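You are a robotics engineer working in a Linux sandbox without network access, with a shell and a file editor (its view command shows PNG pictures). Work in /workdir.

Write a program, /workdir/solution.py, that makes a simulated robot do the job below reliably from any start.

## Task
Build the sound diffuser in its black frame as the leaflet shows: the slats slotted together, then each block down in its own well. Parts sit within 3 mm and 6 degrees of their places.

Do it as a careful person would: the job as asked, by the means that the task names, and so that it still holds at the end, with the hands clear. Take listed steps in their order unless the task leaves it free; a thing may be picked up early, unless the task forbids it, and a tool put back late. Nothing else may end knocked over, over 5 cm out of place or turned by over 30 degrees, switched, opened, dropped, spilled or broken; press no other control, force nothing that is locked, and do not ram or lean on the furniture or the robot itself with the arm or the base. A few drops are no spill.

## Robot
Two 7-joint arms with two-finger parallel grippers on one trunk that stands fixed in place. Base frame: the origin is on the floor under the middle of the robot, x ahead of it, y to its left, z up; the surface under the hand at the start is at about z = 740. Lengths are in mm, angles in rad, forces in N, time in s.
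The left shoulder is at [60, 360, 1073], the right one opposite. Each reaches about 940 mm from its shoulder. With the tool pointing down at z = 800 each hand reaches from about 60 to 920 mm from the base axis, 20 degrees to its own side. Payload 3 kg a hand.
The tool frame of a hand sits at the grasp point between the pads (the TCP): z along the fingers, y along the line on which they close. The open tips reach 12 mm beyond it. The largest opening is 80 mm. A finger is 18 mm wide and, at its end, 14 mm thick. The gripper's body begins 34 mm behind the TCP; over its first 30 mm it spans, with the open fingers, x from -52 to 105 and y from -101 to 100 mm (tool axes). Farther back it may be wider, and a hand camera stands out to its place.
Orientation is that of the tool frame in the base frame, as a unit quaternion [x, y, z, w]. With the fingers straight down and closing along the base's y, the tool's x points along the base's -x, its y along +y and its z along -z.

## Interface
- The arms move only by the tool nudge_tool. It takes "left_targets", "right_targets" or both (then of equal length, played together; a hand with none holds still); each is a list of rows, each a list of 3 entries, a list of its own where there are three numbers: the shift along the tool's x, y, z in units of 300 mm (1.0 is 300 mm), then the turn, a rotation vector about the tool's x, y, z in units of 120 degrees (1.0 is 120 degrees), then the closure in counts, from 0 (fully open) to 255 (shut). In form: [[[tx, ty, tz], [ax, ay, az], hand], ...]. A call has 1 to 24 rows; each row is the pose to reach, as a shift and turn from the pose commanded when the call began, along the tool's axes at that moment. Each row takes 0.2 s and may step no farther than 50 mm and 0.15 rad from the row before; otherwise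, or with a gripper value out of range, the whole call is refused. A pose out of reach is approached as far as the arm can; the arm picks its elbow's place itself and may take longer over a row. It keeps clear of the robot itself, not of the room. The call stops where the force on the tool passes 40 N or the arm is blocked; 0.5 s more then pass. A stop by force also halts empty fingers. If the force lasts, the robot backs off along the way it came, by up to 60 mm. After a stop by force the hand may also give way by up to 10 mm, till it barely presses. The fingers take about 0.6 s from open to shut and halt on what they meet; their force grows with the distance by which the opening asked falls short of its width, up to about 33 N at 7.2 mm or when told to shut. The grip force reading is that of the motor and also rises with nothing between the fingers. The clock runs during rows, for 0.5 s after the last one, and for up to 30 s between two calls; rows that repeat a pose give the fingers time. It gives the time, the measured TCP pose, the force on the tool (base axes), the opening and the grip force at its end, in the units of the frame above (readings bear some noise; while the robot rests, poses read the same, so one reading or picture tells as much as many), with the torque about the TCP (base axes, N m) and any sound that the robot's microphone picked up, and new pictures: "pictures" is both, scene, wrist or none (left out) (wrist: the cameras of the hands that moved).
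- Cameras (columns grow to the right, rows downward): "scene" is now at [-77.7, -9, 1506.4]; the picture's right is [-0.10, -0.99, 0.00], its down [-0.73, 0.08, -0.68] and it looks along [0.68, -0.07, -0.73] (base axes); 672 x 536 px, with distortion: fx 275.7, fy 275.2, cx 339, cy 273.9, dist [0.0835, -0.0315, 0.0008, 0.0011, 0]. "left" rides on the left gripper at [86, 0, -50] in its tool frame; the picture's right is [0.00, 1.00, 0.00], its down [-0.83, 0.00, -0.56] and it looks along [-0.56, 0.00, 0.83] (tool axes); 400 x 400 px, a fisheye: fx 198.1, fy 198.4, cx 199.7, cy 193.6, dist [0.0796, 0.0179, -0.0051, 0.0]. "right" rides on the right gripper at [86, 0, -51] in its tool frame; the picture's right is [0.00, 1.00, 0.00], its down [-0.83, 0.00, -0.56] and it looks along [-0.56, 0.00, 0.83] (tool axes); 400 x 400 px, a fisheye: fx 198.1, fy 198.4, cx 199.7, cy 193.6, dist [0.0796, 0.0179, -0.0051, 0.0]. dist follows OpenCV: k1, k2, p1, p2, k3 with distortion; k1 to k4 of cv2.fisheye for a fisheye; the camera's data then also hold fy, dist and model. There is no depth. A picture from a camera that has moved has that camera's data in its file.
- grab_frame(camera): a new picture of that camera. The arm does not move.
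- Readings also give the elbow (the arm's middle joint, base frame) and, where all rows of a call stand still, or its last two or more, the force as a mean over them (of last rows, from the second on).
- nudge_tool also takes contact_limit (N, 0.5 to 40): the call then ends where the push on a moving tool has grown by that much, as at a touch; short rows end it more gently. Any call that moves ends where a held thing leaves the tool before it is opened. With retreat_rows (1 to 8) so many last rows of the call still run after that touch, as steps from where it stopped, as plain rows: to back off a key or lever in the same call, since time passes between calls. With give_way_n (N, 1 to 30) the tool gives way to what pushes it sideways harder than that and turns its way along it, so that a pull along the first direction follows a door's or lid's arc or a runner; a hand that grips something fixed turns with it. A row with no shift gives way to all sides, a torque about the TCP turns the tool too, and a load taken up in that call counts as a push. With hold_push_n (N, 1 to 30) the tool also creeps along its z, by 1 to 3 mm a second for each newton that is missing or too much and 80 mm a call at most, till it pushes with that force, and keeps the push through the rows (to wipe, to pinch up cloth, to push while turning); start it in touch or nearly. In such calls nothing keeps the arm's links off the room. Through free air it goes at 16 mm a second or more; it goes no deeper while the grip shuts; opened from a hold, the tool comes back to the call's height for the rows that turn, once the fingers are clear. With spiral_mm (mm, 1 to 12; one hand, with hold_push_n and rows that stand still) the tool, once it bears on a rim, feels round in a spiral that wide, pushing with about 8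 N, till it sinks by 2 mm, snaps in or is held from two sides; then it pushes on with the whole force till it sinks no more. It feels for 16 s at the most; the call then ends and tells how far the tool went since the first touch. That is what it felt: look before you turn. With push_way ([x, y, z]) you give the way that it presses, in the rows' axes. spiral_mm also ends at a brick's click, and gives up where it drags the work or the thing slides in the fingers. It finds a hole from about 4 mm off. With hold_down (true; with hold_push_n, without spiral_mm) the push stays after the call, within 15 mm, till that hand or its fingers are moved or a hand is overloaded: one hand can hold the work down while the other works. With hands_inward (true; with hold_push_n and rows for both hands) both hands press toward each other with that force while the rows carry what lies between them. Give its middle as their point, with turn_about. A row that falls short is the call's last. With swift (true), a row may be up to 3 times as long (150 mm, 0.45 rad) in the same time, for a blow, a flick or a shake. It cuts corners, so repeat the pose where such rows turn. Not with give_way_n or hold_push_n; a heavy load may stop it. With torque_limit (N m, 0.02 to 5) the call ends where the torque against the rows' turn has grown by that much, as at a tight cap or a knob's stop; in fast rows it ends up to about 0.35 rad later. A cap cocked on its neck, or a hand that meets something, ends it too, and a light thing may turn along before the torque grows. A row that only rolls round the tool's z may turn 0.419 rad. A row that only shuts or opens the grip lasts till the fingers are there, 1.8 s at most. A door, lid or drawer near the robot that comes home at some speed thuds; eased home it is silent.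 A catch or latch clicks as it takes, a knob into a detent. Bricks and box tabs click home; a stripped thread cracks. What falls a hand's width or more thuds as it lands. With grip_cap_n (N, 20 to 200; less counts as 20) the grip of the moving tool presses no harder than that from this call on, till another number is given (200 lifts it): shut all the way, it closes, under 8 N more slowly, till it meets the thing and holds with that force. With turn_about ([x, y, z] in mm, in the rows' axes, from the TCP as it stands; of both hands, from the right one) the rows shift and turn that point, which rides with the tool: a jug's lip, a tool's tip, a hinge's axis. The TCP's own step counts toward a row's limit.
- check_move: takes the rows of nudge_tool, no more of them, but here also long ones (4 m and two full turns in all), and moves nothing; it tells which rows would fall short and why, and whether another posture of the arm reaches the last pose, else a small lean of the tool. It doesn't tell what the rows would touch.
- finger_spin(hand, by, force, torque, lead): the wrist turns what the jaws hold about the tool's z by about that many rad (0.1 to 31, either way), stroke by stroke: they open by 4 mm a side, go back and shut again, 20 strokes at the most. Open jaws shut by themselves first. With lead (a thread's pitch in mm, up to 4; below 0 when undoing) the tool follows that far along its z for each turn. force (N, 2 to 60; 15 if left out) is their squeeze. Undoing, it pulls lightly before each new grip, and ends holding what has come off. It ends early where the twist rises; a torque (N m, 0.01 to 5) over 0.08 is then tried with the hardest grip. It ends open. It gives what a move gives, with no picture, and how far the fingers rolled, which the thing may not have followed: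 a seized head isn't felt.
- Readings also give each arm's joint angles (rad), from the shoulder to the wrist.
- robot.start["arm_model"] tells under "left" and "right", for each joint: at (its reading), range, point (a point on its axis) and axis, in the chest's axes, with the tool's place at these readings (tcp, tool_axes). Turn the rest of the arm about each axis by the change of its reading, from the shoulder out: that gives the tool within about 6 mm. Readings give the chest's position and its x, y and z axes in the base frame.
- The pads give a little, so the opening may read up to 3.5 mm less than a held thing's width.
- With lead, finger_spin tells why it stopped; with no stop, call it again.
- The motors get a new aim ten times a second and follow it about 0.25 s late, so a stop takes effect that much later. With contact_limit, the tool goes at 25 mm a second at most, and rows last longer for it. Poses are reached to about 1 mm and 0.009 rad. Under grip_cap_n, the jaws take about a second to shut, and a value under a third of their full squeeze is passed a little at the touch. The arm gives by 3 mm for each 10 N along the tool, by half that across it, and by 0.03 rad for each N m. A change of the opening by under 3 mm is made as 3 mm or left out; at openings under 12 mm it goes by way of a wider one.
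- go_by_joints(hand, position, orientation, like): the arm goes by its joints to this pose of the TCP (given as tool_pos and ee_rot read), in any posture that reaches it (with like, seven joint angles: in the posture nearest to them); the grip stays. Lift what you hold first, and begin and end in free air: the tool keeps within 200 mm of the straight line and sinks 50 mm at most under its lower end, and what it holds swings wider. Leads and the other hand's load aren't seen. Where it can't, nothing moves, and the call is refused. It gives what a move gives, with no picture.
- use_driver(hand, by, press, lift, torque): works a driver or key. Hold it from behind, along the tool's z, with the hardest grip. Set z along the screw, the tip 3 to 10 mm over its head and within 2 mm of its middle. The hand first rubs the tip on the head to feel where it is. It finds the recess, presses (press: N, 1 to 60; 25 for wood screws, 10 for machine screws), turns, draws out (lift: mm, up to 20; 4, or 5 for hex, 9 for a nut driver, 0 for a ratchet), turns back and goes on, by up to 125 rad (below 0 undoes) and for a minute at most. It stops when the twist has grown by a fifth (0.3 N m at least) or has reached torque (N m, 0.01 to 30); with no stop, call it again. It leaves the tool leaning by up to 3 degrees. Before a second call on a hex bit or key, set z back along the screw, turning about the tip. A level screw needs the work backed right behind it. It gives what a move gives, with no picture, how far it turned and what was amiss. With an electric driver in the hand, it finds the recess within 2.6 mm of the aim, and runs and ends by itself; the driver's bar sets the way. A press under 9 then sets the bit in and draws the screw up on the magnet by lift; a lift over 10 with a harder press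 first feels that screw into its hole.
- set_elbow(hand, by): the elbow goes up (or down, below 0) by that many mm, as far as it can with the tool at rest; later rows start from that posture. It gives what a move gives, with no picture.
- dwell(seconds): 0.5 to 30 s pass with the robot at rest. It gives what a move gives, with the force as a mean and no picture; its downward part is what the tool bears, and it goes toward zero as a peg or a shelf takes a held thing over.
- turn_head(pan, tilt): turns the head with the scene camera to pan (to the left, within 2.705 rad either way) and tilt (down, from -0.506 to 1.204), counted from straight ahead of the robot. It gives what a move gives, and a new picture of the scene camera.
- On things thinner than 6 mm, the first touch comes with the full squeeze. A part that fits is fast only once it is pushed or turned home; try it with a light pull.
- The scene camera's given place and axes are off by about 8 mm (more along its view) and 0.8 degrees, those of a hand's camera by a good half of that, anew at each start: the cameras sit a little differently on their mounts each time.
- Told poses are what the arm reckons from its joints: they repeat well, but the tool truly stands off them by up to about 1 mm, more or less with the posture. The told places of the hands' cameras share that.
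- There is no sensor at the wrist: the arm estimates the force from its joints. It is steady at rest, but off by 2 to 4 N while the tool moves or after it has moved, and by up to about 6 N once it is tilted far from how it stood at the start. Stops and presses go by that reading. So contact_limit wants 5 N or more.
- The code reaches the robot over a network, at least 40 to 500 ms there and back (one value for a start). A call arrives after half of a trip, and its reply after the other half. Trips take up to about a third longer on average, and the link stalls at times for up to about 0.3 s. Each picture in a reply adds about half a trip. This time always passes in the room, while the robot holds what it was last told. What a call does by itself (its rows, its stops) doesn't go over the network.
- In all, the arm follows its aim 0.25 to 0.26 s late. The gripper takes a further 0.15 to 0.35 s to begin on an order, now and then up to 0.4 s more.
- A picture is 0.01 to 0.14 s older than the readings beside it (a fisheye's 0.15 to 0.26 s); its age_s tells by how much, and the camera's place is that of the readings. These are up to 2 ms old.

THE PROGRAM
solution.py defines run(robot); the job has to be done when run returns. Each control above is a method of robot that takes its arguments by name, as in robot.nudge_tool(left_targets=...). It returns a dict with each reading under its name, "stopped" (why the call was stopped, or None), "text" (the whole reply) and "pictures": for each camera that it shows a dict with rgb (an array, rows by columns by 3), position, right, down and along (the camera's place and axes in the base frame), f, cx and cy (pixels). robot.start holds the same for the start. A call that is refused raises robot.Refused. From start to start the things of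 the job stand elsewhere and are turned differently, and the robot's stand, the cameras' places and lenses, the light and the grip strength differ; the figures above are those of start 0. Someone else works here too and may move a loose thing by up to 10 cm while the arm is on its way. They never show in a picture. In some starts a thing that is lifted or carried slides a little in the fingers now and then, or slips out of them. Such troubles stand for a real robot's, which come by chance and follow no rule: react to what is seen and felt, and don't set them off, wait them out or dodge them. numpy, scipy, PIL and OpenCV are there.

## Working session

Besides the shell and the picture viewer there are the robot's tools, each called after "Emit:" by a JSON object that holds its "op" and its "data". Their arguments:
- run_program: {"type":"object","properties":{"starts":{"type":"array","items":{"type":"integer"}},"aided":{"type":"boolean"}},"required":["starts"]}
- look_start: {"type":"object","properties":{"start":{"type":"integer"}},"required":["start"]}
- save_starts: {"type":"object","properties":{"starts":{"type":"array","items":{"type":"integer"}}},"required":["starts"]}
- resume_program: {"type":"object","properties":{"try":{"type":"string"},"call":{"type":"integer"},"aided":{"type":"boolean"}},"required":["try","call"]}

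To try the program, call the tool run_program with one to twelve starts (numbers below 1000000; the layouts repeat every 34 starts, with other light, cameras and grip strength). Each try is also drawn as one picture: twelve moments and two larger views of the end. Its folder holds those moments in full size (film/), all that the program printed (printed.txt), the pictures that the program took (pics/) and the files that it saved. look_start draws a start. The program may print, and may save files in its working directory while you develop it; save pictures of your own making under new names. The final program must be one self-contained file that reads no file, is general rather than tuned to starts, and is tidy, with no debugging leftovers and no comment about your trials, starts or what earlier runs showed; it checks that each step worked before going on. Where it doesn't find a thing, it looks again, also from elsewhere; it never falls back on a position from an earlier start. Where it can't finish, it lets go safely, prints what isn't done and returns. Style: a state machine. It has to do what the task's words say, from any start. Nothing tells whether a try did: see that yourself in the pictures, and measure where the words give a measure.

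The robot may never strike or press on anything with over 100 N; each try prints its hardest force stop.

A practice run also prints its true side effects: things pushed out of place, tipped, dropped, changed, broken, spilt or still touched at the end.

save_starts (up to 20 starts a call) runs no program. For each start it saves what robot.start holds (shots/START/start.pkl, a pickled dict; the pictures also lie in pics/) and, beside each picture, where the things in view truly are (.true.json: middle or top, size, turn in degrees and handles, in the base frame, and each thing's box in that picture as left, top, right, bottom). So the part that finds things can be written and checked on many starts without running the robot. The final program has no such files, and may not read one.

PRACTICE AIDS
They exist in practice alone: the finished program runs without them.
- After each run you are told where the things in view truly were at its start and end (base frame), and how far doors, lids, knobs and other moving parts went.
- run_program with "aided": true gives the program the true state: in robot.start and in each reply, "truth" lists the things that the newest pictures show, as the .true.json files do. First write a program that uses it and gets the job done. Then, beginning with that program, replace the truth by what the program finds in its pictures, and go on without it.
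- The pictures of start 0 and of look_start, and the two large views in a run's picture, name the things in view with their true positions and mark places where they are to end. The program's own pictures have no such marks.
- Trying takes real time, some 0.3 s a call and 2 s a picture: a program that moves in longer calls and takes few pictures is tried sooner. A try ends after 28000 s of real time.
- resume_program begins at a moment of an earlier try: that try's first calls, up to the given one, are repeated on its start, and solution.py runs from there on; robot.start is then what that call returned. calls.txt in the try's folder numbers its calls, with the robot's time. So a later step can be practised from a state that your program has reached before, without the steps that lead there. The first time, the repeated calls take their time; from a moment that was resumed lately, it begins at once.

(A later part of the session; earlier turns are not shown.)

```bash
cd /workdir; cat src/c_arm.py src/f_job.py
```

```text
# ---------------------------------------------------------------------------------------------
# The arms
# ---------------------------------------------------------------------------------------------

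class Dropped(Exception):
    """The held part has left the fingers."""


class Blocked(Exception):
    """The arm has not got where it was sent."""


class OutOfReach(Blocked):
    """Its own joints have kept it from getting there."""


class Arm:
    """One arm with its hand and camera. aim is the tool's commanded pose, and pose its measured one."""
    REACH, HAND, WRIST_OFFSET = 719.0, 207.0, 88.0      # shoulder to wrist, and from there to the TCP
    YAW_RANGE = 145 * DEGREE
    ROWS = 22

    def __init__(self, robot, name):
        self.robot, self.name, self.camera = robot, name, Camera()
        self.side = 1 if name == "left" else -1
        self.shoulder = np.add(robot.start["chest position"], robot.start["arm_model"][name]["point"][0])
        self.home = shift(400, 440 * self.side, 1020) @ DOWN
        self._read(robot.start)
        self.aim, self.opening = self.pose, 80.0
        self.posture = robot.start[f"{name}_joint angles"]

    def _read(self, reply):
        self.reply = reply
        self.pose = shift(*reply[f"{self.name}_tool_pos"])
        self.pose[:3, :3] = Rotation.from_quat(reply[f"{self.name}_ee_rot"]).as_matrix()
        self.width = reply[f"{self.name}_gripper_width"]

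    def _easiest_yaw(self, pose):
        x, y = (pose[:3, 3] - self.HAND * pose[:3, 2] - self.shoulder)[:2]
        return np.arctan2(y, x) - self.side * np.pi / 4

    def _split(self, pose):
        """Position, yaw (as the wrist has to wind to it) and lean of a tool pose."""
        upright = pose @ DOWN
        yaw = np.arctan2(upright[1, 0] - upright[0, 1], upright[0, 0] + upright[1, 1])
        yaw += 2 * np.pi * np.round((self._easiest_yaw(pose) - yaw) / (2 * np.pi))
        return np.array([*pose[:3, 3], yaw, *rotation_vector(turn(z=-yaw) @ upright)[:2]])

    def spare_reach(self, pose):
        """By how many mm the arm could stretch farther; below 0 for a pose that it cannot take."""
        way = pose[:3, 3] - self.HAND * pose[:3, 2] - self.shoulder
        along = way @ pose[:3, 2]
        spare = self.REACH - np.hypot(along, np.linalg.norm(way - along * pose[:3, 2]) - self.WRIST_OFFSET)
        winding = abs(self._split(pose)[3] - self._easiest_yaw(pose))
        from_other_hand = np.hypot(*(pose[:2, 3] - self.home[:2, 3] * (1, -1)))
        return min(spare, 2 * (self.YAW_RANGE - winding) / DEGREE + 12, np.hypot(*way[:2]) - 260, from_other_hand - 270)

    def winding(self, start, end):
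        """How far the wrist has to turn from start to end."""
        return abs(self._split(end)[3] - self._split(start)[3])

    def between(self, start, end, row=45.0, row_turn=0.13):
        """The poses that lead from start to end, the end included."""
        a, b = self._split(start), self._split(end)
        count = int(max(distance(start, end) / row, (abs(b[3] - a[3]) + np.hypot(*(b - a)[4:])) / row_turn)) + 1
        return [shift(*v[:3]) @ turn(z=v[3]) @ turn(*v[4:]) @ DOWN for v in np.linspace(a, b, count + 1)[1:]]

    def _rows(self, poses):
        rows, rotation = [], np.zeros(3)
        for pose in poses:
            way = inverse(self.aim) @ pose
            short = rotation_vector(way)
            rotation = min((short, short - 2 * np.pi * unit(short)), key=lambda r: np.linalg.norm(r - rotation))
            rows.append([(way[:3, 3] / 300).tolist(), (rotation / (120 * DEGREE)).tolist(),
                         round(255 * (1 - float(self.opening) / 80))])
        return {f"{self.name}_targets": rows}

    def can_pass(self, waypoints):
        """Does the robot itself find these poses in reach, one after the other?"""
        poses = [pose for start, end in zip((self.aim, *waypoints), waypoints)
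                 for pose in self.between(start, end, row=400, row_turn=1.0)]
        try:
            return "fall short" not in self.robot.check_move(**self._rows(poses[-24:]))["text"]
        except self.robot.Refused:
            return False

    def _play(self, poses, **options):
        """One call. Tells whether its contact limit has ended it."""
        self._read(self.robot.nudge_tool(**self._rows(poses), **options))
        stopped = self.reply["stopped"]
        if not stopped:
            self.aim = poses[-1]
            return False
        if "as much as was asked" in stopped:
            line = [pose for start, end in zip((self.aim, *poses), poses)
                    for pose in self.between(start, end, row=0.3, row_turn=0.003)]
            self.aim = min(line, key=lambda pose: distance(pose, self.pose) + 100 * angle(pose, self.pose))
            return True
        self.aim = self.pose
        if "left the tool" in stopped:
            self._read(self.robot.nudge_tool(**self._rows([self.aim] * 6)))
            if self.width < 2.5:
                raise Dropped("the part has slipped from the fingers")
            raise Blocked("the part has turned between the fingers")
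        raise Blocked(f"the {self.name} arm was {stopped}")

    def _make_good(self, **options):
        """In free air the readings tell whether the reckoned aim still holds, since rows are relative."""
        target, error = self.aim, inverse(self.aim) @ self.pose
        if distance(target, self.pose) < 2.5 and angle(target, self.pose) < 0.02:
            self.aim = target @ step(0.25 * np.append(error[:3, 3], rotation_vector(error)))
            return
        self.aim = self.pose
        self._play(self.between(self.aim, target)[:self.ROWS - 3] + [target] * 3, **options)
        if distance(target, self.pose) > 4 or angle(target, self.pose) > 0.05:
            self.aim = self.pose
            raise OutOfReach(f"the {self.name} arm falls short")

    def follow(self, poses, touch=None, picture=False):
        """Move through these rows. Tells whether a push of touch newtons has ended the move."""
        for first in range(0, len(poses), self.ROWS):
            batch, options = poses[first:first + self.ROWS], {"contact_limit": touch} if touch else {}
            if picture and first + self.ROWS >= len(poses):
                options["pictures"] = "wrist"
            length = distance(self.aim, batch[-1])
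            if self._play(batch, **options):
                return True
            if not touch and length > 15:
                self._make_good(**options)
        return False

    def move(self, *waypoints, row=45.0, touch=None, picture=False):
        """Move straight from waypoint to waypoint, and come to rest before a picture."""
        poses = []
        for start, end in zip((self.aim, *waypoints), waypoints):
            poses += poses[-1:] + self.between(start, end, row)
        return self.follow(poses + poses[-1:] * (3 if picture else 0), touch, picture)

    @property
    def elbow_drift(self):
        """How far the elbow has swung out of the upright plane through shoulder and wrist."""
        x, y = unit((self.pose[:3, 3] - self.HAND * self.pose[:3, 2] - self.shoulder)[:2])
        return abs((self.reply[f"{self.name}_elbow"] - self.shoulder) @ [-y, x, 0])

    def go_home(self):
        """Park beside the work, with the elbow up again."""
        with suppress(OutOfReach):
            self.move(self.home)
        if self.elbow_drift > 60 or distance(self.aim, self.home) > 30:
            self._read(self.robot.go_by_joints(hand=self.name, position=self.home[:3, 3].tolist(),
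                                               orientation=[0.0, 1.0, 0.0, 0.0], like=self.posture))
            self.aim = self.pose

    def set_opening(self, opening):
        self.opening = opening
        self.follow([self.aim] * 2)

    def view(self):
        """What the camera shows now."""
        pictures = self.reply.get("pictures") or self.robot.grab_frame(camera=self.name)["pictures"]
        return View(pictures[self.name], self.camera, self.pose, self.width)


# ---------------------------------------------------------------------------------------------
# The job
# ---------------------------------------------------------------------------------------------

class State(Enum):
    FIND_FRAME = auto()     # look for the frame
    CALIBRATE = auto()      # calibrate both hand cameras on it
    SURVEY = auto()         # look for the loose parts
    LOOK_CLOSER = auto()    # make sure of a part that has fallen or shows badly
    PLAN = auto()           # choose the next move
    APPROACH = auto()       # go over the part and see that it is still there
    GRASP = auto()
    CARRY = auto()          # bring it over its goal and see how it lies in the fingers
    HAND_OVER = auto()      # pass a slat that lay flat to the other hand
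    ALIGN = auto()          # measure part and frame again, just over the seat
    INSERT = auto()
    BACK_OUT = auto()       # draw back a part that has caught on an edge
    SET_DOWN = auto()       # put the part on the table
    RELEASE = auto()
    TIP_OVER = auto()       # lay a slat flat that may stand on its head
    CHECK = auto()          # see that the part is where it was meant to go
    INSPECT = auto()        # look the finished diffuser over
    RECOVER = auto()        # get clear after something has gone wrong
    FINISH = auto()
    DONE = auto()


class Job:
    """The state machine. Each state is the method of its name, which returns the next state."""
    MOST_TROUBLES, MOST_MOVES = 30, 80
    # Where the cameras look for parts, from the frame's middle toward each arm's side: x, y, yaw.
    ROUNDS = (((-200, 260, 0), (-20, 340, 0), (90, 250, 0)),
              ((-30, 40, 0), (-230, 90, -60), (-40, 210, -90), (90, 110, -30), (30, 420, 50), (-200, 470, 50)))
    # Where a part that has caught on an edge is tried next, in its own axes.
    FEELING = ((0, 0), (0, 0), (0.9, 0.6), (-0.9, -0.6), (-0.9, 0.6), (0.9, -0.6), (0, 1.3), (0, -1.3))

    def __init__(self, robot):
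        self.robot = robot
        self.arms = [Arm(robot, "left"), Arm(robot, "right")]
        self.bench = Bench()
        self.planner = Planner(self.bench, self.arms, self.is_feasible)
        self.move = self.held = self.trouble_spot = None
        self.calibrated = self.putting_back = False
        self.troubles = self.moves = self.tries = self.round = 0

    def run(self):
        state = State.FIND_FRAME
        while state is not State.DONE:
            try:
                state = getattr(self, state.name.lower())()
            except Dropped as error:
                self.bench.loose = [part for part in self.bench.loose if part is not self.held]
                self.held = None
                state = self.trouble(error)
            except (Blocked, self.robot.Refused) as error:
                state = self.trouble(error)

    def trouble(self, what, weight=1):
        print(f"Trouble: {what}.")
        self.troubles += weight
        self.trouble_spot = self.move and self.move.arm.pose[:2, 3]
        return State.RECOVER if self.troubles <= self.MOST_TROUBLES + 3 else State.FINISH

    # -- getting about --

    def above(self, arm, tool):
        """The tool pose, lifted till the hand and its load clear everything."""
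        load = (self.held, self.move.grip) if self.held and arm is self.move.arm else ()
        return raised(tool, self.bench.ceiling(self.held), *load)

    def rise(self, arm, picture=False):
        top = self.above(arm, arm.aim)
        if distance(top, arm.aim) > 1 or picture:
            arm.follow(arm.between(arm.aim, top, row=25) + [top] * 3 * picture, picture=picture)

    def park(self, arm):
        if distance(arm.aim, arm.home) > 30:
            with suppress(OutOfReach):
                self.rise(arm)
            arm.go_home()

    def other(self, arm):
        return self.arms[arm is self.arms[0]]

    def travel(self, arm, tool, picture=False):
        """Move to a tool pose, or to the place above it, keeping above everything."""
        self.park(self.other(arm))
        self.rise(arm)
        poses = [self.above(arm, pose) for pose in arm.between(arm.aim, self.above(arm, tool), row=40)]
        arm.follow(poses + poses[-1:] * 3 * picture, picture=picture)

    def look(self, arm, x, y, height, yaw=0.0):
        """A view from over this point, or from as near as the arm gets. Yaw is toward the arm's side."""
        tool = shift(x, y, TABLE + height) @ turn(z=arm.side * yaw * DEGREE) @ DOWN
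        for _ in range(40):
            if arm.spare_reach(tool) < 25:
                tool[:2, 3] += 10 * unit((arm.shoulder + (450, 0, 0) - tool[:3, 3])[:2])
        self.rise(arm)
        arm.opening = 80
        self.travel(arm, tool, picture=True)
        return arm.view()

    def look_closely(self, x, y):
        """Two low views of a spot, at right angles."""
        arm = self.nearer_arm(y)
        return [self.look(arm, x + 10, y, 170), self.look(arm, x, y - 10 * arm.side, 170, -90)]

    def look_near_frame(self, arm, x, y, height, yaw=0.0):
        """As look, but from the frame's middle, and with y toward the arm's own side."""
        middle = self.bench.frame.pose[:2, 3]
        return self.look(arm, middle[0] + x, middle[1] + arm.side * y, height, yaw)

    def nearer_arm(self, y):
        return self.arms[0 if y > 0 else 1]

    # -- finding things --

    def find_frame(self):
        for arm in self.arms:
            self.park(arm)
        for (x, y), arm in itertools.product(((640, 0), (540, 120), (680, 260), (480, 350)), self.arms):
            if self.bench.find_frame([self.look(arm, x, arm.side * y, 280)]):
                return State.SURVEY if self.calibrated else State.CALIBRATE
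        print("The frame is nowhere to be seen.")
        return State.FINISH

    def calibrate(self):
        for arm in self.arms:
            views = [self.look_near_frame(arm, *place) for place in
                     ((0, 90, 230, 0), (20, 10, 150, 0), (0, -30, 150, -90), (-20, 50, 160, 50))]
            if not self.bench.calibrate(views):
                return self.trouble(f"the {arm.name} camera does not show the frame as expected", weight=8)
        self.bench.find_leaflet(views[:2])
        self.calibrated = True
        return State.SURVEY

    def survey(self):
        bench = self.bench
        if self.round == 0:
            bench.views = [] if self.trouble_spot is None else self.look_closely(*self.trouble_spot)
        for arm in sorted(self.arms, key=lambda arm: -distance(arm.aim, arm.home)):
            bench.views += [self.look_near_frame(arm, x, y, 250, yaw) for x, y, yaw in self.ROUNDS[self.round]]
        bench.locate_frame(bench.views)
        bench.find_parts(anyhow=self.moves + self.round > 0)
        self.round, self.tries = self.round + 1, 0
        return State.LOOK_CLOSER

    def look_closer(self):
        bench = self.bench
        if bench.guesses and self.tries < bench.missing.total() + 3:
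            bench.views += self.look_closely(*bench.guesses[0].pose[:2, 3])
            missing = bench.missing.total()
            bench.judge_guess()
            self.tries += bench.missing.total() == missing
            return State.LOOK_CLOSER
        return State.SURVEY if bench.missing and self.round < len(self.ROUNDS) else State.PLAN

    # -- moving a part --

    def is_feasible(self, move):
        """Ask the robot whether the arm gets through a move, with the other arm out of its way."""
        self.park(self.other(move.arm))
        over_take, over_put = (raised(tool, self.bench.ceiling(), move.part, move.grip)
                               for tool in (move.take, move.put))
        return (move.arm.can_pass([over_take, move.take, over_take, over_put, move.put])
                and (move.onward is None or self.is_feasible(move.onward)))

    def plan(self):
        if self.moves == 0:
            self.bench.holders = [Body("holder", part.pose) for part in self.bench.loose if part.is_slat]
        if not self.bench.open_seats:
            return State.INSPECT
        if self.troubles >= self.MOST_TROUBLES or self.moves >= self.MOST_MOVES:
            return State.FINISH
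        self.move, self.tries, self.putting_back = self.planner.next_move(), 0, False
        if self.move is None:
            return self.trouble(f"no way is seen to place a {self.bench.open_seats[0].kind}", weight=8)
        self.moves += 1
        self.move.part.pose = self.move.start
        return State.APPROACH

    def approach(self):
        move, bench = self.move, self.bench
        move.arm.opening = move.opening
        self.travel(move.arm, move.take, picture=True)
        views = [move.arm.view()]
        if bench.examine(views, move.part, bench.NUDGED) < bench.PART_SEEN:
            bench.loose.remove(move.part)
            return self.trouble(f"the {move.part.kind} is not where it was")
        if any(bench.has_gone(views, part) for part in bench.loose if distance(part.pose, move.start) < 220):
            return self.trouble("something has been moved")
        move.start = move.part.pose
        return State.GRASP

    def close_on(self, move):
        """Shut the fingers. Tells whether they hold something as wide as the part."""
        try:
            move.arm.set_opening(0)
        except (Blocked, Dropped):          # a slat may jolt the hand, or turn between the jaws
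            move.arm.set_opening(0)
        if move.part.is_slat:
            return (3 if move.slant else move.width - 3.5) < move.arm.width < move.width + 1.5
        return -3.5 < move.arm.width - move.width < 1.5 + BLOCK * abs(move.slant)

    def grasp(self):
        move, arm = self.move, self.move.arm
        tool = move.take
        before = shift(*30 * (np.array([0, 0, 1]) - tool[2, 1] * tool[:3, 1])) @ tool
        arm.move(self.above(arm, before))
        # A flat slat is so low that the finger tips feel for what it lies on.
        deeper = 5 if move.part.is_slat and not move.part.is_upright else 0
        if arm.move(before, shift(z=-deeper) @ tool, touch=7):
            arm.move(shift(z=arm.pose[2, 3] + 0.7 - arm.aim[2, 3]) @ arm.aim)
        stopped = arm.pose[2, 3] > tool[2, 3] + 7
        if stopped or not self.close_on(move):
            self.planner.failed.append(tool)
            self.bench.loose.remove(move.part)
            return self.trouble(f"the fingers have {'met something near' if stopped else 'missed'} the {move.part.kind}")
        self.held = move.part
        return State.CARRY

    def measure(self, again=False):
        """Fit the held part, and the frame if it is to go there, to the hand's present picture."""
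        move, bench = self.move, self.bench
        views = [move.arm.view()]
        move.grip = bench.find_grip(views, self.held, move.grip, again)
        if move.seat:
            if not bench.locate_frame(views):
                raise Blocked("the frame is not where it was")
            move.goal = bench.frame.pose @ move.seat.pose

    def carry(self):
        move = self.move
        self.travel(move.arm, move.put, picture=True)
        if move.seat or move.onward or not self.held.is_slat:
            self.measure()
        return State.HAND_OVER if move.onward else State.ALIGN if move.seat else State.SET_DOWN

    def hand_over(self):
        giving, taking = self.move, self.move.onward
        giver, taker, tool = giving.arm, taking.arm, taking.take
        giver.move(giving.put)
        taker.opening = taking.opening
        taker.move(tool @ shift(z=-110), tool @ shift(z=-40))
        if taker.move(tool, touch=8) or not self.close_on(taking):
            taker.set_opening(taking.opening)
            taker.move(tool @ shift(z=-110))
            return self.trouble(f"the {taker.name} hand has missed the {self.held.kind}")
        self.move = taking
        giver.set_opening(giving.opening)
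        giver.move(giver.aim @ shift(z=-70))
        for arm in (giver, taker):
            self.park(arm)
        return State.CARRY

    def align(self):
        move, arm = self.move, self.move.arm
        hover = shift(z=entry_height(self.held) + 6) @ move.put
        arm.move(shift(z=arm.aim[2, 3] - hover[2, 3]) @ hover)
        if arm.move(hover, touch=8):
            self.tries += 3
            return State.BACK_OUT
        arm.move(hover, picture=True)
        self.measure(again=True)
        return State.INSERT

    def insert(self):
        move, arm = self.move, self.move.arm
        goal = move.goal @ shift(*self.FEELING[self.tries])

        def height():
            return (arm.pose @ inverse(move.grip))[2, 3] - goal[2, 3]

        way = [goal @ pose @ move.grip for pose in way_in(self.held, move.grip)]
        arm.move(way[0])
        stopped = arm.follow(way[1:], touch=14 if self.held.is_slat else 8)
        if not stopped or height() < entry_height(self.held) - 5:
            arm.move(shift(z=-5) @ goal @ move.grip, row=3.0, touch=22)
            arm.move(arm.pose)
            if height() < 4:
                return State.RELEASE
        return State.BACK_OUT

    def back_out(self):
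        arm = self.move.arm
        arm.move(shift(z=entry_height(self.held) + 5) @ arm.aim, row=10)
        self.tries += 1
        return State.CARRY if self.tries < len(self.FEELING) else self.trouble(f"the {self.held.kind} does not go in")

    def set_down(self):
        move, arm = self.move, self.move.arm
        tool = move.put
        self.travel(arm, tool)
        if not arm.move(shift(z=10) @ tool, touch=8):
            lowest = carry(move.goal, self.held.shape.corners)[:, 2].min()
            arm.move(shift(z=TABLE - 3 - lowest) @ tool, row=2.0, touch=6)
        if arm.pose[2, 3] > tool[2, 3] + (25 if self.held.is_slat else 6) and not self.putting_back:
            return self.trouble(f"there is no room for the {self.held.kind}")
        return State.RELEASE

    def release(self):
        move, arm = self.move, self.move.arm
        move.part.pose, self.held = move.goal, None
        if move.seat:
            self.bench.occupy(move.seat, move.part)
        arm.set_opening(max(move.width, arm.width) + Planner.RELEASE)
        if is_propped(move.part, move.start):
            return State.TIP_OVER
        self.rise(arm, picture=True)
        return State.RECOVER if self.putting_back else State.CHECK

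    def tip_over(self):
        move, arm = self.move, self.move.arm
        if move.start[2, 2] < 0:
            arm.move(shift(z=14) @ move.put, shift(z=14) @ move.put @ shift(y=24), touch=8)
        self.bench.loose.remove(move.part)
        self.trouble_spot = move.goal[:2, 3]
        return State.RECOVER

    def check(self):
        move, bench = self.move, self.bench
        views = [move.arm.view()]
        if not move.seat:
            if bench.examine(views, move.part, bench.NUDGED) < bench.PART_SEEN:
                return self.trouble(f"the {move.part.kind} is not where it was set down")
            return State.PLAN
        bench.track_frame(views)
        if not bench.confirm(views, move.seat):
            return self.trouble(f"the {move.part.kind} does not sit right")
        print(f"Placed: {move.seat.name}.")
        return State.PLAN

    # -- ending --

    def recover(self):
        for arm in self.arms:
            if arm.opening == 0 and not (self.held and arm is self.move.arm):
                arm.set_opening(min(max(arm.width + Planner.RELEASE, self.move.opening), 80))
            self.park(arm)
        if self.held:
            goal = self.move.start if self.putting_back else self.planner.resting_place(self.move)
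            self.move, self.putting_back = replace(self.move, goal=goal, seat=None, onward=None), True
            return State.CARRY
        self.round = 0
        if self.troubles >= self.MOST_TROUBLES:
            return State.FINISH
        return State.SURVEY if self.calibrated else State.FIND_FRAME

    def inspect(self):
        bench = self.bench
        arm = self.nearer_arm(bench.frame.pose[1, 3])
        views = [self.look_near_frame(arm, 0, y, 220, yaw) for y, yaw in ((0, 0), (-10, -90), (-120, -90))]
        bench.locate_frame(views)
        in_sight = [seat for seat in bench.seats
                    if not seat.part.is_slat and coverage(views, seat.part, bench.bodies)[1] > 0.15]
        if all([bench.confirm(views, seat) for seat in in_sight]):
            return State.FINISH
        return self.trouble("not every part sits right", weight=4)

    def finish(self):
        for arm in self.arms:
            try:
                if self.held and arm is self.move.arm:
                    self.held = None
                    arm.move(shift(z=TABLE + 15 - arm.aim[2, 3]) @ arm.aim, touch=7)
                if arm.opening == 0:
                    arm.set_opening(min(arm.width + Planner.RELEASE, 80))
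                self.park(arm)
            except (Dropped, Blocked, self.robot.Refused) as error:
                print(f"The {arm.name} hand is not parked: {error}.")
        undone = [seat.name for seat in self.bench.open_seats]
        print("Not done: " + "; ".join(undone) + "." if undone else "The diffuser is built.")
        return State.DONE


def run(robot):
    Job(robot).run()
```

```bash
cd /workdir; cat src/e_plan.py
```

```text
# ---------------------------------------------------------------------------------------------
# Planning
# ---------------------------------------------------------------------------------------------

@dataclass(eq=False)
class Move:
    """A part's way from start to goal in one hand. grip is the tool's pose in the part's axes."""
    cost: float
    arm: Arm
    part: Body
    grip: np.ndarray
    start: np.ndarray
    opening: float
    blockers: list
    goal: np.ndarray = None
    seat: Seat = None
    onward: "Move" = None           # the other hand takes the part over at the goal
    slant: float = 0.0              # the jaws meet the part askew, rolled by this angle

    @property
    def width(self):
        return gripped_width(self.part, self.grip)

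    @property
    def take(self):
        return rolled(self.part, self.start, self.slant) @ self.grip

    @property
    def put(self):
        return landed(self.part, self.start, self.goal, self.grip) @ self.grip


def landed(part, start, goal, grip):
    """The pose in which the part is let go.

    The table leaves the hand no room for a full quarter turn. So a block that lay is set on one of
    its lower edges, well short of where it would topple, and rocks onto its end from there.
    """
    if part.is_slat or abs(start[2, 2]) > 0.7 or goal[2, 2] < 0.7:
        return goal
    x, y = np.round(unit(grip[:2, 2]))
    edge, tip = shift(*(x, y, -1) * part.shape.size / 2), 0.45 * np.arctan2(BLOCK, part.shape.size[2])
    return goal @ edge @ turn(-y * tip, x * tip) @ inverse(edge)


def rolled(part, pose, slant):
    """The part's pose after it has rolled about its length on whatever it rests on."""
    after = pose @ (turn(x=slant) if part.is_slat else turn(z=slant))
    lowest = [carry(one, part.shape.corners)[:, 2].min() for one in (pose, after)]
    return shift(z=lowest[0] - lowest[1]) @ after


def lean(pose):
    """By how much a slat is rolled from standing upright or, once it has fallen, from lying flat."""
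    roll = np.arctan2(pose[2, 1], pose[2, 2])
    return roll if pose[2, 2] > 0.7 else roll - np.copysign(np.pi / 2, roll)


def is_propped(part, pose):
    """Has a slat fallen without coming to lie flat? Then closing jaws may stand it up, either edge on top."""
    return part.is_slat and pose[2, 2] <= 0.7 and abs(lean(pose)) > 10 * DEGREE


def slants(part, pose):
    """A lying block may be taken askew, for more reach, and a leaning slat with level jaws."""
    if not part.is_slat:
        return [0] if part.is_upright else np.radians([0, -10, 10, -20, 20])
    return [0, -lean(pose)] if abs(lean(pose)) > 2 * DEGREE else [0]


def gripped_width(part, grip):
    return float(np.round(np.abs(grip[:3, 1]) @ part.shape.size))


def grips(kind, rest):
    """The ways to hold an upright or lying part from above, each with its cost."""
    length, width, height = extent(kind, rest)
    if kind.endswith("slat"):
        depths = (15, 9) if rest is UPRIGHT else (height - 0.5,)
        offsets = [x for x in (0, -PITCH, PITCH, -2 * PITCH, 2 * PITCH) if abs(x) < length / 2 - 20]
    else:
        depths, offsets = (22, 14), (0, -6, 6) if rest is UPRIGHT else (0, -length / 3, length / 3)
    tilts = range(-45, 46, 5) if height > 10 else range(-15, 16, 5)
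    for quarter, depth, offset, degrees in itertools.product(range(0, 4, 1 if length == width else 2),
                                                             depths, offsets, tilts):
        tilt = degrees * DEGREE
        tip = 12 * np.cos(tilt) + 9 * abs(np.sin(tilt))
        cost = abs(degrees) / 10 + 12 * abs(offset) / length + (depths[0] - depth) * (0.8 if width < 10 else 0.06)
        yield cost, (inverse(rest) @ turn(z=quarter * np.pi / 2) @ shift(offset, 0, height / 2 - depth + tip)
                     @ turn(y=tilt) @ DOWN)


def entry_height(part):
    """How high over its seat a part first meets the frame or the slats."""
    return RIM - FLOOR if part.kind == "long slat" else SLAT_HEIGHT


def way_in(part, grip):
    """The rows, in the seat's axes, by which a part gets between the walls that then guide it.

    A slat has next to no play. So the end under the camera dips into its notch first, a little short
    of the notch's back, and slides up to it; then the other end comes down. All the while the slat
    weaves from side to side, so that an end that bears on the rim drops in.
    """
    hover = entry_height(part) + 4
    if not part.is_slat:
        return [shift(z=hover - sunk) for sunk in range(0, 13, 2)]
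    length, side = part.shape.size[0], np.sign(grip[0, 0])
    corner = shift(side * length / 2, 0, -SLAT_HEIGHT / 2)
    stations = np.array([(-2, hover, 15), (-2, 9, 15), (1, 9, 15), (1, 9, 0), (0, 7, 0)])
    rows = [row for a, b in itertools.pairwise(stations) for row in np.linspace(a, b, int(1.2 * abs(b - a).max()) + 2)]
    return [corner @ shift(side * outward, 1.4 * np.sin(k), height) @ turn(y=side * rise / length) @ inverse(corner)
            for k, (outward, height, rise) in enumerate(rows)]


def hand(tool, opening):
    return solids(tool, hand_boxes(opening))


def is_from_above(tool):
    """Do the fingers point more down than sideways, and close about level?"""
    return tool[2, 2] < -0.5 and abs(tool[2, 1]) < 0.45


def lowest_points(rows):
    """The height of the lowest corner of each solid."""
    return rows[:, 0, 2] - (np.abs(rows[:, 1:4, 2]) * rows[:, 4]).sum(1)


def raised(tool, ceiling, part=None, grip=None):
    """The tool pose, lifted till the hand and the part in it are above the ceiling."""
    lowest = lowest_points(hand(tool, 80)).min()
    if part:
        lowest = min(lowest, carry(tool @ inverse(grip), part.shape.corners)[:, 2].min())
    return shift(z=max(ceiling - lowest, 0)) @ tool


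class Planner:
    """Chooses part, arm and grip so that the arm reaches both ends and the hand touches nothing."""
    MARGINS = np.repeat([2.5, 2.0, 7.0], [2, 4, 7])     # for the hand's boxes
    DETOUR = 12.0                                       # the cost of moving a part one more time
    RELEASE = 10.0                                      # the fingers open by that much to let go

    def __init__(self, bench, arms, is_feasible):
        self.bench, self.arms, self.is_feasible = bench, arms, is_feasible
        self.ceiling = None
        self.failed = []                                # tool poses at which a grasp has gone wrong
        self.staying = set()                            # loose parts that the present search may not move
        self.brushed = []                               # and those that a finger may push out of its way

    def _in_the_way(self, part, pose, grip, opening, ignored=(), room=3.0):
        """The loose parts that hinder a hand with the part at this pose; None if a fixed thing does.

        On its way up or down, the part itself keeps that much room from the loose ones.
        """
        boxes = hand(pose @ grip, opening)
        if part.is_slat and abs(pose[2, 2]) < 0.7:
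            boxes[:2, 0, 2] += 3.5          # the finger tips may touch what a flat slat lies on
        if lowest_points(boxes[6:]).min() < TABLE + 16 or gaps(boxes[6:], solids(pose, part.shape.hull)).min() < 4:
            return None
        way_up = np.concatenate([solids(shift(z=height) @ pose, part.shape.hull) for height in (8, 30, 60)])
        blockers = []
        for body in self.bench.bodies + self.bench.holders:
            if body is not part and body not in ignored and distance(body.pose, pose) < 450:
                other, loose = body.solids, body in self.bench.loose
                if (gaps(boxes, other).min(1) < self.MARGINS).any() or (loose and gaps(way_up, other).min() < room):
                    if not loose or body in self.staying:
                        return None
                    blockers.append(body)
        return blockers

    def _strain(self, arm, part, pose, grip):
        """The cost of reaching the part at this pose, and the place above it."""
        spare = arm.spare_reach(pose @ grip)
        if spare > 0:
            spare = min(spare, arm.spare_reach(raised(pose @ grip, self.ceiling, part, grip)))
        return max(40 - spare, 0) / 12 + 3 * max(10 - spare, 0) if spare > 0 else np.inf

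    def _landings(self, part, goal, rest):
        """Cost, arm, grip and blockers of the ways to put the part at the goal, the cheapest first."""
        ways = [(cost, grip, landed(part, part.pose, goal, grip)) for cost, grip in grips(part.kind, rest)]
        ways = [(cost + self._strain(arm, part, pose, grip), arm, grip, pose)
                for cost, grip, pose in ways for arm in self.arms]
        for cost, arm, grip, pose in sorted(ways, key=lambda way: way[0]):
            if cost < np.inf:
                blockers = self._in_the_way(part, pose, grip, gripped_width(part, grip) + self.RELEASE)
                if blockers is not None:
                    yield cost, arm, grip, blockers

    def _lifts(self, arm, part, grip):
        """The ways to take the part up with this grip, as moves without a goal."""
        starts = [start for start in part.equal_poses() if (start @ grip)[2, 2] < -0.3]
        for start, slant in [(start, slant) for start in starts for slant in slants(part, start)]:
            pose = rolled(part, start, slant)
            if not is_from_above(pose @ grip):
                continue
            cost = self._strain(arm, part, pose, grip) + distance(pose, arm.home) / 1000 + 20 * abs(slant)
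            cost += 5 * sum(distance(pose @ grip, tool) < 5 for tool in self.failed)
            for extra, room in ((0, 20), (1, 11), (3, 8)) if cost < np.inf else ():
                opening = gripped_width(part, inverse(start) @ pose @ grip) + room
                headroom = lowest_points(hand(pose @ grip, opening)).min() - part.corners[:, 2].min()
                if headroom < -1.5:
                    continue
                extra += 3 * (headroom < 9)         # a tray's rim may be there
                blockers = self._in_the_way(part, pose, grip, opening, self.brushed, room=-2.0)
                if blockers is not None:
                    yield Move(cost + extra, arm, part, grip, start, opening, blockers, slant=slant)
                    if not blockers:
                        break

    def _completed(self, lift, cost, blockers, **ending):
        blockers = list(dict.fromkeys(lift.blockers + blockers))
        cost += lift.cost + self.DETOUR * len(blockers)
        cost += lift.arm.winding(lift.take, ending["goal"] @ lift.grip) / 4
        return replace(lift, cost=cost, blockers=blockers, **ending)

    def _moves(self, parts, goal, rest=UPRIGHT, seat=None, count=6):
        """The cheapest moves by which one hand brings one of the parts to the goal."""
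        found = []
        for cost, arm, grip, blockers in self._landings(parts[0], goal, rest):
            if len(found) == count and cost > found[-1].cost:
                break
            found += [self._completed(lift, cost, blockers, goal=goal, seat=seat)
                      for part in parts for lift in self._lifts(arm, part, grip)]
            found = sorted(found, key=lambda move: move.cost)[:count]
        return found

    def _handovers(self, part, goal, seat=None, count=6):
        """The cheapest ways to take a flat slat by its edges and pass it, aslant, to the other hand."""
        if is_propped(part, part.pose):
            return []
        landings, found = list(itertools.islice(self._landings(part, goal, UPRIGHT), 60)), []
        for (cost, grip), giver in itertools.product(grips(part.kind, lying(part.kind)), self.arms):
            aslant = shift(620, 0, self.ceiling + 90) @ turn(x=giver.side * np.pi / 4)
            meeting = min(Body(part.kind, aslant).equal_poses(), key=lambda pose: (pose @ grip)[2, 2])
            for lift in self._lifts(giver, part, grip) if giver.spare_reach(meeting @ grip) > 10 else ():
                for (more, taker, other_grip, blockers), start in itertools.product(
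                        landings, Body(part.kind, meeting).equal_poses()):
                    tool = start @ other_grip
                    if (taker is not giver and taker.spare_reach(tool) > 10
                            and gaps(hand(tool, 30), hand(meeting @ grip, 50)).min() > 15):
                        onward = Move(more, taker, part, other_grip, start, 30, [], goal, seat)
                        found.append(self._completed(lift, cost + more, blockers, goal=meeting, onward=onward))
                        break
        return sorted(found, key=lambda move: move.cost)[:count]

    def _first_step(self, search, *arguments):
        """What to do first for the cheapest feasible move of a search: the move, or clearing its way."""
        for move in search(*arguments):
            if move.blockers:
                self.staying |= {move.part, move.blockers[0]}
                return self._put_aside(move.blockers[0]) or self._first_step(search, *arguments)
            if self.is_feasible(move):
                return move
        return None

    def _goes_on(self, part, spot, goal):
        """Is there a plain way from the spot to the goal or, for a lying block, onto its end?"""
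        before, part.pose = part.pose, spot
        if not (part.is_upright or part.is_slat):
            goal = level(spot @ inverse(lying(part.kind)), TABLE + part.shape.size[2] / 2)
        further = self._handovers(part, goal) if part.is_slat and not part.is_upright else self._moves([part], goal)
        part.pose = before
        return bool(further) and further[0].cost < self.DETOUR

    def _put_aside(self, part, toward=None):
        """A move to a free spot, upright if it can be, from where the part can go on toward a pose."""
        for rest in [UPRIGHT] * (part.is_upright or not part.is_slat) + [lying(part.kind)] * (not part.is_upright):
            for spot in self.bench.free_spots(part, rest)[:15]:
                if toward is None or self._goes_on(part, spot, toward):
                    first = self._first_step(self._moves, [part], spot, rest)
                    if first:
                        return first
        return None

    def resting_place(self, move):
        """Where the hand can put down what it holds: on a free spot, or else where it came from."""
        for rest in (UPRIGHT, lying(move.part.kind)):
            for spot in self.bench.free_spots(move.part, rest):
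                for pose in Body(move.part.kind, spot).equal_poses():
                    tool = pose @ move.grip
                    if (is_from_above(tool) and move.arm.spare_reach(tool) > 10
                            and self._in_the_way(move.part, pose, move.grip, move.width + self.RELEASE) == []):
                        return pose
        return move.start

    def next_move(self):
        """The next move in the leaflet's present step, or None."""
        leaning = [part for part in self.bench.loose if part.is_slat and abs(lean(part.pose)) > 5 * DEGREE]
        return self._search([]) or (self._search(leaning) if leaning else None)

    def _search(self, brushed):
        self.ceiling, self.staying, self.brushed = self.bench.ceiling(), set(), brushed
        seats = [seat for seat in self.bench.open_seats if seat.kind == self.bench.open_seats[0].kind]
        parts = [part for part in self.bench.loose if part.kind == seats[0].kind]
        standing = [part for part in parts if part.is_upright]
        fallen = [part for part in parts if not part.is_upright]
        for seat in seats:
            goal = self.bench.frame.pose @ seat.pose
            first = standing and self._first_step(self._moves, standing, goal, UPRIGHT, seat)
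            for part in fallen + standing:
                if part.is_slat and part in fallen:
                    first = first or self._first_step(self._handovers, part, goal, seat)
                first = first or self._put_aside(part, toward=goal)
            if first:
                return first
        return None
```

```bash
cd /workdir; cat src/d_bench.py
```

```text
# ---------------------------------------------------------------------------------------------
# What is known of the table
# ---------------------------------------------------------------------------------------------

class Bench:
    """The frame with its seats, the leaflet behind it, and the parts that are still loose."""
    FRAME_SEEN, PART_SEEN = 0.45, 0.4           # the least marks at which a fit counts
    NUDGED = (4, 4, 1, 0.003, 0.003, 0.05)      # how far a loose part may be from where it is thought

    def __init__(self):
        self.frame = self.leaflet = None
        self.seats, self.loose = make_seats(), []
        self.holders = []                       # the lugs between which the slats stand at first
        self.views, self.guesses = [], []       # of the last survey

    @property
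    def seated(self):
        return [seat.part for seat in self.seats if seat.part]

    @property
    def bodies(self):
        return [body for body in (self.frame, self.leaflet) if body] + self.seated + self.loose

    @property
    def open_seats(self):
        return [seat for seat in self.seats if not seat.part]

    @property
    def missing(self):
        return Counter(seat.kind for seat in self.open_seats) - Counter(part.kind for part in self.loose)

    def ceiling(self, held=None):
        """The height above which nothing is in the way."""
        tops = [part.corners[:, 2].max() for part in self.seated + self.loose if part is not held]
        return max([TABLE + TRAY + SHAPES["brown block"].size[2]] + tops) + 20

    def set_frame(self, pose):
        self.frame = self.frame or Body("frame", pose)
        self.frame.pose = pose
        for seat in self.seats:
            if seat.part:
                seat.part.pose = pose @ seat.pose

    def track_frame(self, views, play=3.0, reaches=(5, 3, 2)):
        """Fit the frame with all that sits in it, then with the slats alone. Gives the support."""
        def spreads(mm):
            return [mm, mm, mm / 4, 0.002, 0.002, mm / 300]

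        before = level(self.frame.pose, TABLE)
        self.set_frame(before)
        found = support(adjust(views, [self.frame] + self.seated, self.bodies, spreads(play), reaches))
        if found > self.FRAME_SEEN:
            slats = [part for part in self.seated if part.is_slat]
            adjust(views, [self.frame] + slats, self.bodies, spreads(1.0), (2, 2))
        self.set_frame(self.frame.pose if found > self.FRAME_SEEN else before)
        return found

    def find_frame(self, views):
        """Seek the frame anywhere in the views. Its yellow tab tells the way round."""
        best, best_pose = self.FRAME_SEEN, self.frame and self.frame.pose
        plan = Plan(views, views[0].tool[:2, 3], 400, TABLE + RIM)
        for _, x, y, yaw in plan.rectangles("black", *SHAPES["frame"].size[1::-1], count=4):
            ways = [shift(x, y, TABLE) @ turn(z=yaw + side * np.pi / 2) for side in (-1, 1)]
            tab = [(across, along, RIM) for across in (-78, -74, -70) for along in (-15, 0, 15)]
            self.set_frame(max(ways, key=lambda way: 0.02 * way[0, 0] + np.mean(
                [sample(view.shares["yellow"], view.project(carry(way, tab))) for view in views])))
            found = self.track_frame(views, play=20.0, reaches=(8, 5, 3, 2))
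            if found > best:
                best, best_pose = found, self.frame.pose
        if best_pose is not None:
            self.set_frame(level(best_pose, TABLE))
        return best > self.FRAME_SEEN

    def locate_frame(self, views):
        """Find the frame where it was, or else anywhere."""
        views = nearest(views, self.frame)
        return self.track_frame(views) > self.FRAME_SEEN or self.find_frame(views)

    def calibrate(self, views):
        """Find how the views' camera sits on its mount, from what it shows of the frame."""
        camera, roughly, results = views[0].camera, level(self.frame.pose, TABLE), []
        outline = Body("outline", roughly)

        def place(x):
            camera.mount = mount @ step(x[:6])
            outline.pose = pose @ step([*x[6:8], 0, 0, 0, x[8]])
            self.set_frame(outline.pose)

        for offset in itertools.product((0, 5, -5), (0, 5, -5), (0, 10, -10, 20, -20)):
            mount, pose = shift(*offset), roughly
            # The bare outline comes first, as its edges cannot be mixed up, and the small tilt last.
            for body, across, tilt, reaches in ((outline, 0.3, 1e-4, (24, 16, 10)), (outline, 1, 5e-4, (8, 5, 4)),
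                                                (self.frame, 3, 0.007, (3, 3, 2, 2))):
                spreads = [across, across, 7, tilt, tilt, tilt, 15, 15, 0.03]
                found = support(fit(views, [body], [], place, spreads, reaches))
                mount, pose = camera.mount, self.frame.pose
            results.append((found, mount, pose))
            if found > 0.84:
                break
        found, mount, pose = max(results, key=lambda result: result[0])
        place(np.zeros(9))
        return found > 0.72

    def find_leaflet(self, views):
        """The leaflet leans back behind the frame. Its foot is where the table turns white."""
        x, y = np.meshgrid(np.arange(110.0, 420, 3), np.arange(-330.0, 331, 6), indexing="ij")
        points = carry(self.frame.pose, np.stack([x, y, np.zeros_like(x)], -1))
        white = np.mean([sample(view.shares["white"], view.project(points)) for view in views], 0) > 0.4
        rows = np.flatnonzero(white.sum(1) > 25)
        if len(rows):
            middle = y[0, white[rows[0]:rows[0] + 6].any(0)]
            foot = shift(x[rows[0], 0], (middle.min() + middle.max()) / 2)
            self.leaflet = Body("leaflet", self.frame.pose @ foot @ turn(y=28 * DEGREE))

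    # -- parts --

    def examine(self, views, part, spreads, reaches=(5, 3, 2)):
        """Fit a part to the views that show it best. Gives a mark of how well they bear it out."""
        views = nearest(views, part)
        matches = adjust(views, [part], self.bodies, spreads, reaches)
        edges = min(support(matches), crosswise_support(matches) if part.is_slat else 1)
        return edges * min(coverage(views, part, self.bodies)[0] / 0.6, 1)

    def has_gone(self, views, part):
        """Do the views plainly show something else where the part was?"""
        coloured, seen = coverage(views, part, self.bodies)
        return seen > 0.3 and coloured < 0.25

    def seat_error(self, seat, part):
        """How far the part's farthest corner is from its place."""
        corners = carry(self.frame.pose @ seat.pose, part.shape.corners)
        return min(np.linalg.norm(carry(pose, part.shape.corners) - corners, axis=1).max()
                   for pose in part.equal_poses())

    def find_grip(self, views, part, grip, again):
        """How the held part lies in the fingers: it may have slid down or swung between them.

        Low over its seat a part is half hidden. So a grip that is measured again changes only
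        if the picture plainly speaks for that.
        """
        tool, best = views[0].tool, (0.35, grip)
        if again:
            part.pose = tool @ inverse(grip)
            found = support(adjust(views, [part], self.bodies, [0.5] * 3 + [0.004] * 3, (3, 2, 2), tool))
            best = found + 0.09, inverse(part.pose) @ tool
        for slide, swing in ((0, 0), (6, 0), (0, 0.15), (0, -0.15), (6, 0.3), (6, -0.3)):
            part.pose = shift(z=-slide) @ tool @ turn(y=swing) @ inverse(grip)
            spreads = [3, 1, 3, 0.005, 0.04, 0.005]
            found = support(adjust(views, [part], self.bodies, spreads, (10, 6, 3, 2, 2), tool))
            if found > best[0]:
                best = found + 0.03, inverse(part.pose) @ tool
            if best[0] > 0.72:
                break
        part.pose = tool @ inverse(best[1])
        return best[1]

    def sits(self, seat, part):
        """A well leaves no room for more than a fit's own error: a part that has caught stands far higher."""
        return part.kind == seat.kind and self.seat_error(seat, part) < 6

    def confirm(self, views, seat):
        """Do the views show the seat's part in its place? If not, the seat counts as open again."""
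        part, mark = seat.part, self.examine(views, seat.part, [1, 1, 2, 0.01, 0.01, 0.01])
        if mark > 0.3 and self.sits(seat, part):
            self.occupy(seat, part)
        else:
            seat.part = None
        return seat.part is not None

    def occupy(self, seat, part):
        seat.part, part.pose = part, self.frame.pose @ seat.pose
        self.loose = [other for other in self.loose if other is not part]

    def _guesses(self, kind, anyhow):
        """Where parts of this kind may be: upright on the table, or anyhow and on anything."""
        middle, guesses = self.frame.pose[:2, 3], []
        places = [(middle + (-20, side * 300), 400, (0, TRAY)) for side in (-1, 1)]
        if anyhow:
            places += [(middle + (0, side * 300), 250, floors) for side in (-1, 1) for floors in ((10,), (RIM,))]
            places += [(middle, 220, floors) for floors in ((FLOOR,), (RIM,), (46,), (63,), (83,), (103,))]
        for (centre, radius, floors), rest in itertools.product(places, [UPRIGHT] + [lying(kind)] * anyhow):
            length, width, height = extent(kind, rest)
            plan = Plan(self.views, centre, radius, TABLE + np.mean(floors) + height)
            found = plan.rectangles(SHAPES[kind].colour, length, width, self.missing[kind] + 3)
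            flips = (0, np.pi) if kind.endswith("slat") and anyhow else (0,)        # the slots' side
            guesses += [Body(kind, shift(x, y, TABLE + floor + height / 2) @ turn(z=yaw) @ rest @ turn(x=flip))
                        for _, x, y, yaw in found for floor in floors for flip in flips]
        if anyhow:
            guesses += [Body(kind, self.frame.pose @ seat.pose) for seat in self.open_seats if seat.kind == kind]
        return guesses

    def _settle(self, part, may_lean):
        """Fit and mark a guess: as level, or, if that is plainly better, as leaning or a slot farther on."""
        def try_freely(pose, reach):
            rival = Body(part.kind, pose)
            reaches = [r for r in (16, 11, 7, 5, 3, 2, 2) if r <= reach]
            mark = self.examine(self.views, rival, np.multiply(reach / 7, [6, 6, 6, 0.15, 0.15, 0.1]), reaches) - 0.05
            if mark > part.mark:
                part.pose, part.mark = rival.pose, mark

        guess = part.pose
        self.examine(self.views, part, [5, 5, 0.1, 0.001, 0.001, 0.1], (5, 3))
        part.mark = self.examine(self.views, part, [2, 2, 1, 0.002, 0.002, 0.02], (2, 2))
        if not may_lean or part.mark > 0.75:
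            return
        try_freely(guess, 7)
        if part.is_slat:
            for pose in [part.pose @ shift(along) for along in (-PITCH, PITCH) if 0.45 < part.mark < 0.75]:
                try_freely(pose, 7)
        elif part.mark < 0.65 and self._is_new(part) and coverage(self.views, part, self.bodies)[0] > 0.5:
            for x, y in ((0.6, 0), (-0.6, 0), (0, 0.6), (0, -0.6)):
                try_freely(shift(z=8) @ guess @ turn(x, y), 16)

    def _is_new(self, part):
        """Is such a part missing, is there room for it, and is it more than a known one's outline?"""
        eye = nearest(self.views, part)[0].pose[:3, 3]
        beyond = 2 * carry(part.pose, part.shape.corners / 2) - eye
        known = [(inverse(other.pose), other.shape.hull) for other in self.seated + self.loose
                 if other.shape.colour == part.shape.colour]
        overlap = -gaps(part.solids, np.concatenate([other.solids for other in self.bodies])).min()
        return (self.missing[part.kind] > 0 and overlap < (3 if part.is_slat else 7)
                and not any(crosses(carry(back, eye), carry(back, beyond), hull, 2.0).all() for back, hull in known))

    def _accept(self, guesses, least, may_lean):
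        """Take over the guesses whose mark is high enough, the best first. Gives the others."""
        guesses = [part for part in guesses if self.missing[part.kind]]
        for part in guesses:
            self._settle(part, may_lean)
        for part in sorted(guesses, key=lambda part: -part.mark):
            if part.mark > least and self._is_new(part):
                self.loose.append(part)
        for seat, part in itertools.product(self.open_seats, self.loose):
            if self.sits(seat, part):
                self.occupy(seat, part)
        return [part for part in guesses if part.mark > 0.3 and self._is_new(part)]

    def find_parts(self, anyhow):
        """Keep the parts that are still there, and seek the others, tall ones first as they hide others.

        Only parts that plainly stand upright are taken over. The rest remain guesses.
        """
        self.loose = [part for part in self.loose if self.examine(self.views, part, self.NUDGED) > 0.55]
        kinds = sorted(self.missing, key=lambda kind: (-SHAPES[kind].size[2], -SHAPES[kind].size[0]))
        guesses = {kind: self._guesses(kind, anyhow) for kind in kinds}
        for least, kind in itertools.product([1] if anyhow else [0.75, 0.68, 0.62], kinds):
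            guesses[kind] = self._accept(guesses[kind], least, anyhow)
        self.guesses = sorted((part for kind in kinds for part in guesses[kind]), key=lambda part: -part.mark)

    def judge_guess(self):
        """Decide on the first guess and its rivals at the same spot, now that there are close views."""
        rivals = [part for part in self.guesses if part.kind == self.guesses[0].kind
                  and np.linalg.norm((part.pose - self.guesses[0].pose)[:2, 3]) < 25]
        self._accept(rivals, 0.58, may_lean=True)
        self.guesses = [part for part in self.guesses if part not in rivals and self._is_new(part)]

    def free_spots(self, part, rest):
        """Poses on the bare table with room for the part and a hand, the best first and well apart."""
        length, width, height = extent(part.kind, rest)
        plan = Plan(self.views, self.frame.pose[:2, 3] - (200, 0), 620, TABLE)
        wood, window = plan.share("wood"), (int(90 / plan.CELL), int((length + 60) / plan.CELL))
        others = np.concatenate([body.solids for body in self.bodies if body is not part])
        spots, chosen = [], []
        for yaw in (0,) if length == width else (0, np.pi / 2):
            bare = cv2.blur(wood, window[::-1] if yaw else window, borderType=cv2.BORDER_CONSTANT)
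            for row, column in itertools.product(range(0, len(bare), 25), repeat=2):
                x, y = plan.middle + (np.array([row, column]) - plan.half) * plan.CELL
                if bare[row, column] > 0.85 and 370 < x < self.frame.pose[0, 3] + 100:
                    pose = shift(x, y, TABLE + height / 2) @ turn(z=yaw) @ rest
                    room = gaps(solids(pose, part.shape.hull), others).min()
                    if room > 40:
                        spots.append((min(room, 130) - 0.1 * distance(pose, part.pose)
                                      - 0.1 * distance(pose, self.frame.pose), pose))
        for _, pose in sorted(spots, key=lambda spot: -spot[0]):
            if all(distance(pose, other) + 100 * angle(pose, other) > 70 for other in chosen):
                chosen.append(pose)
        return chosen
```

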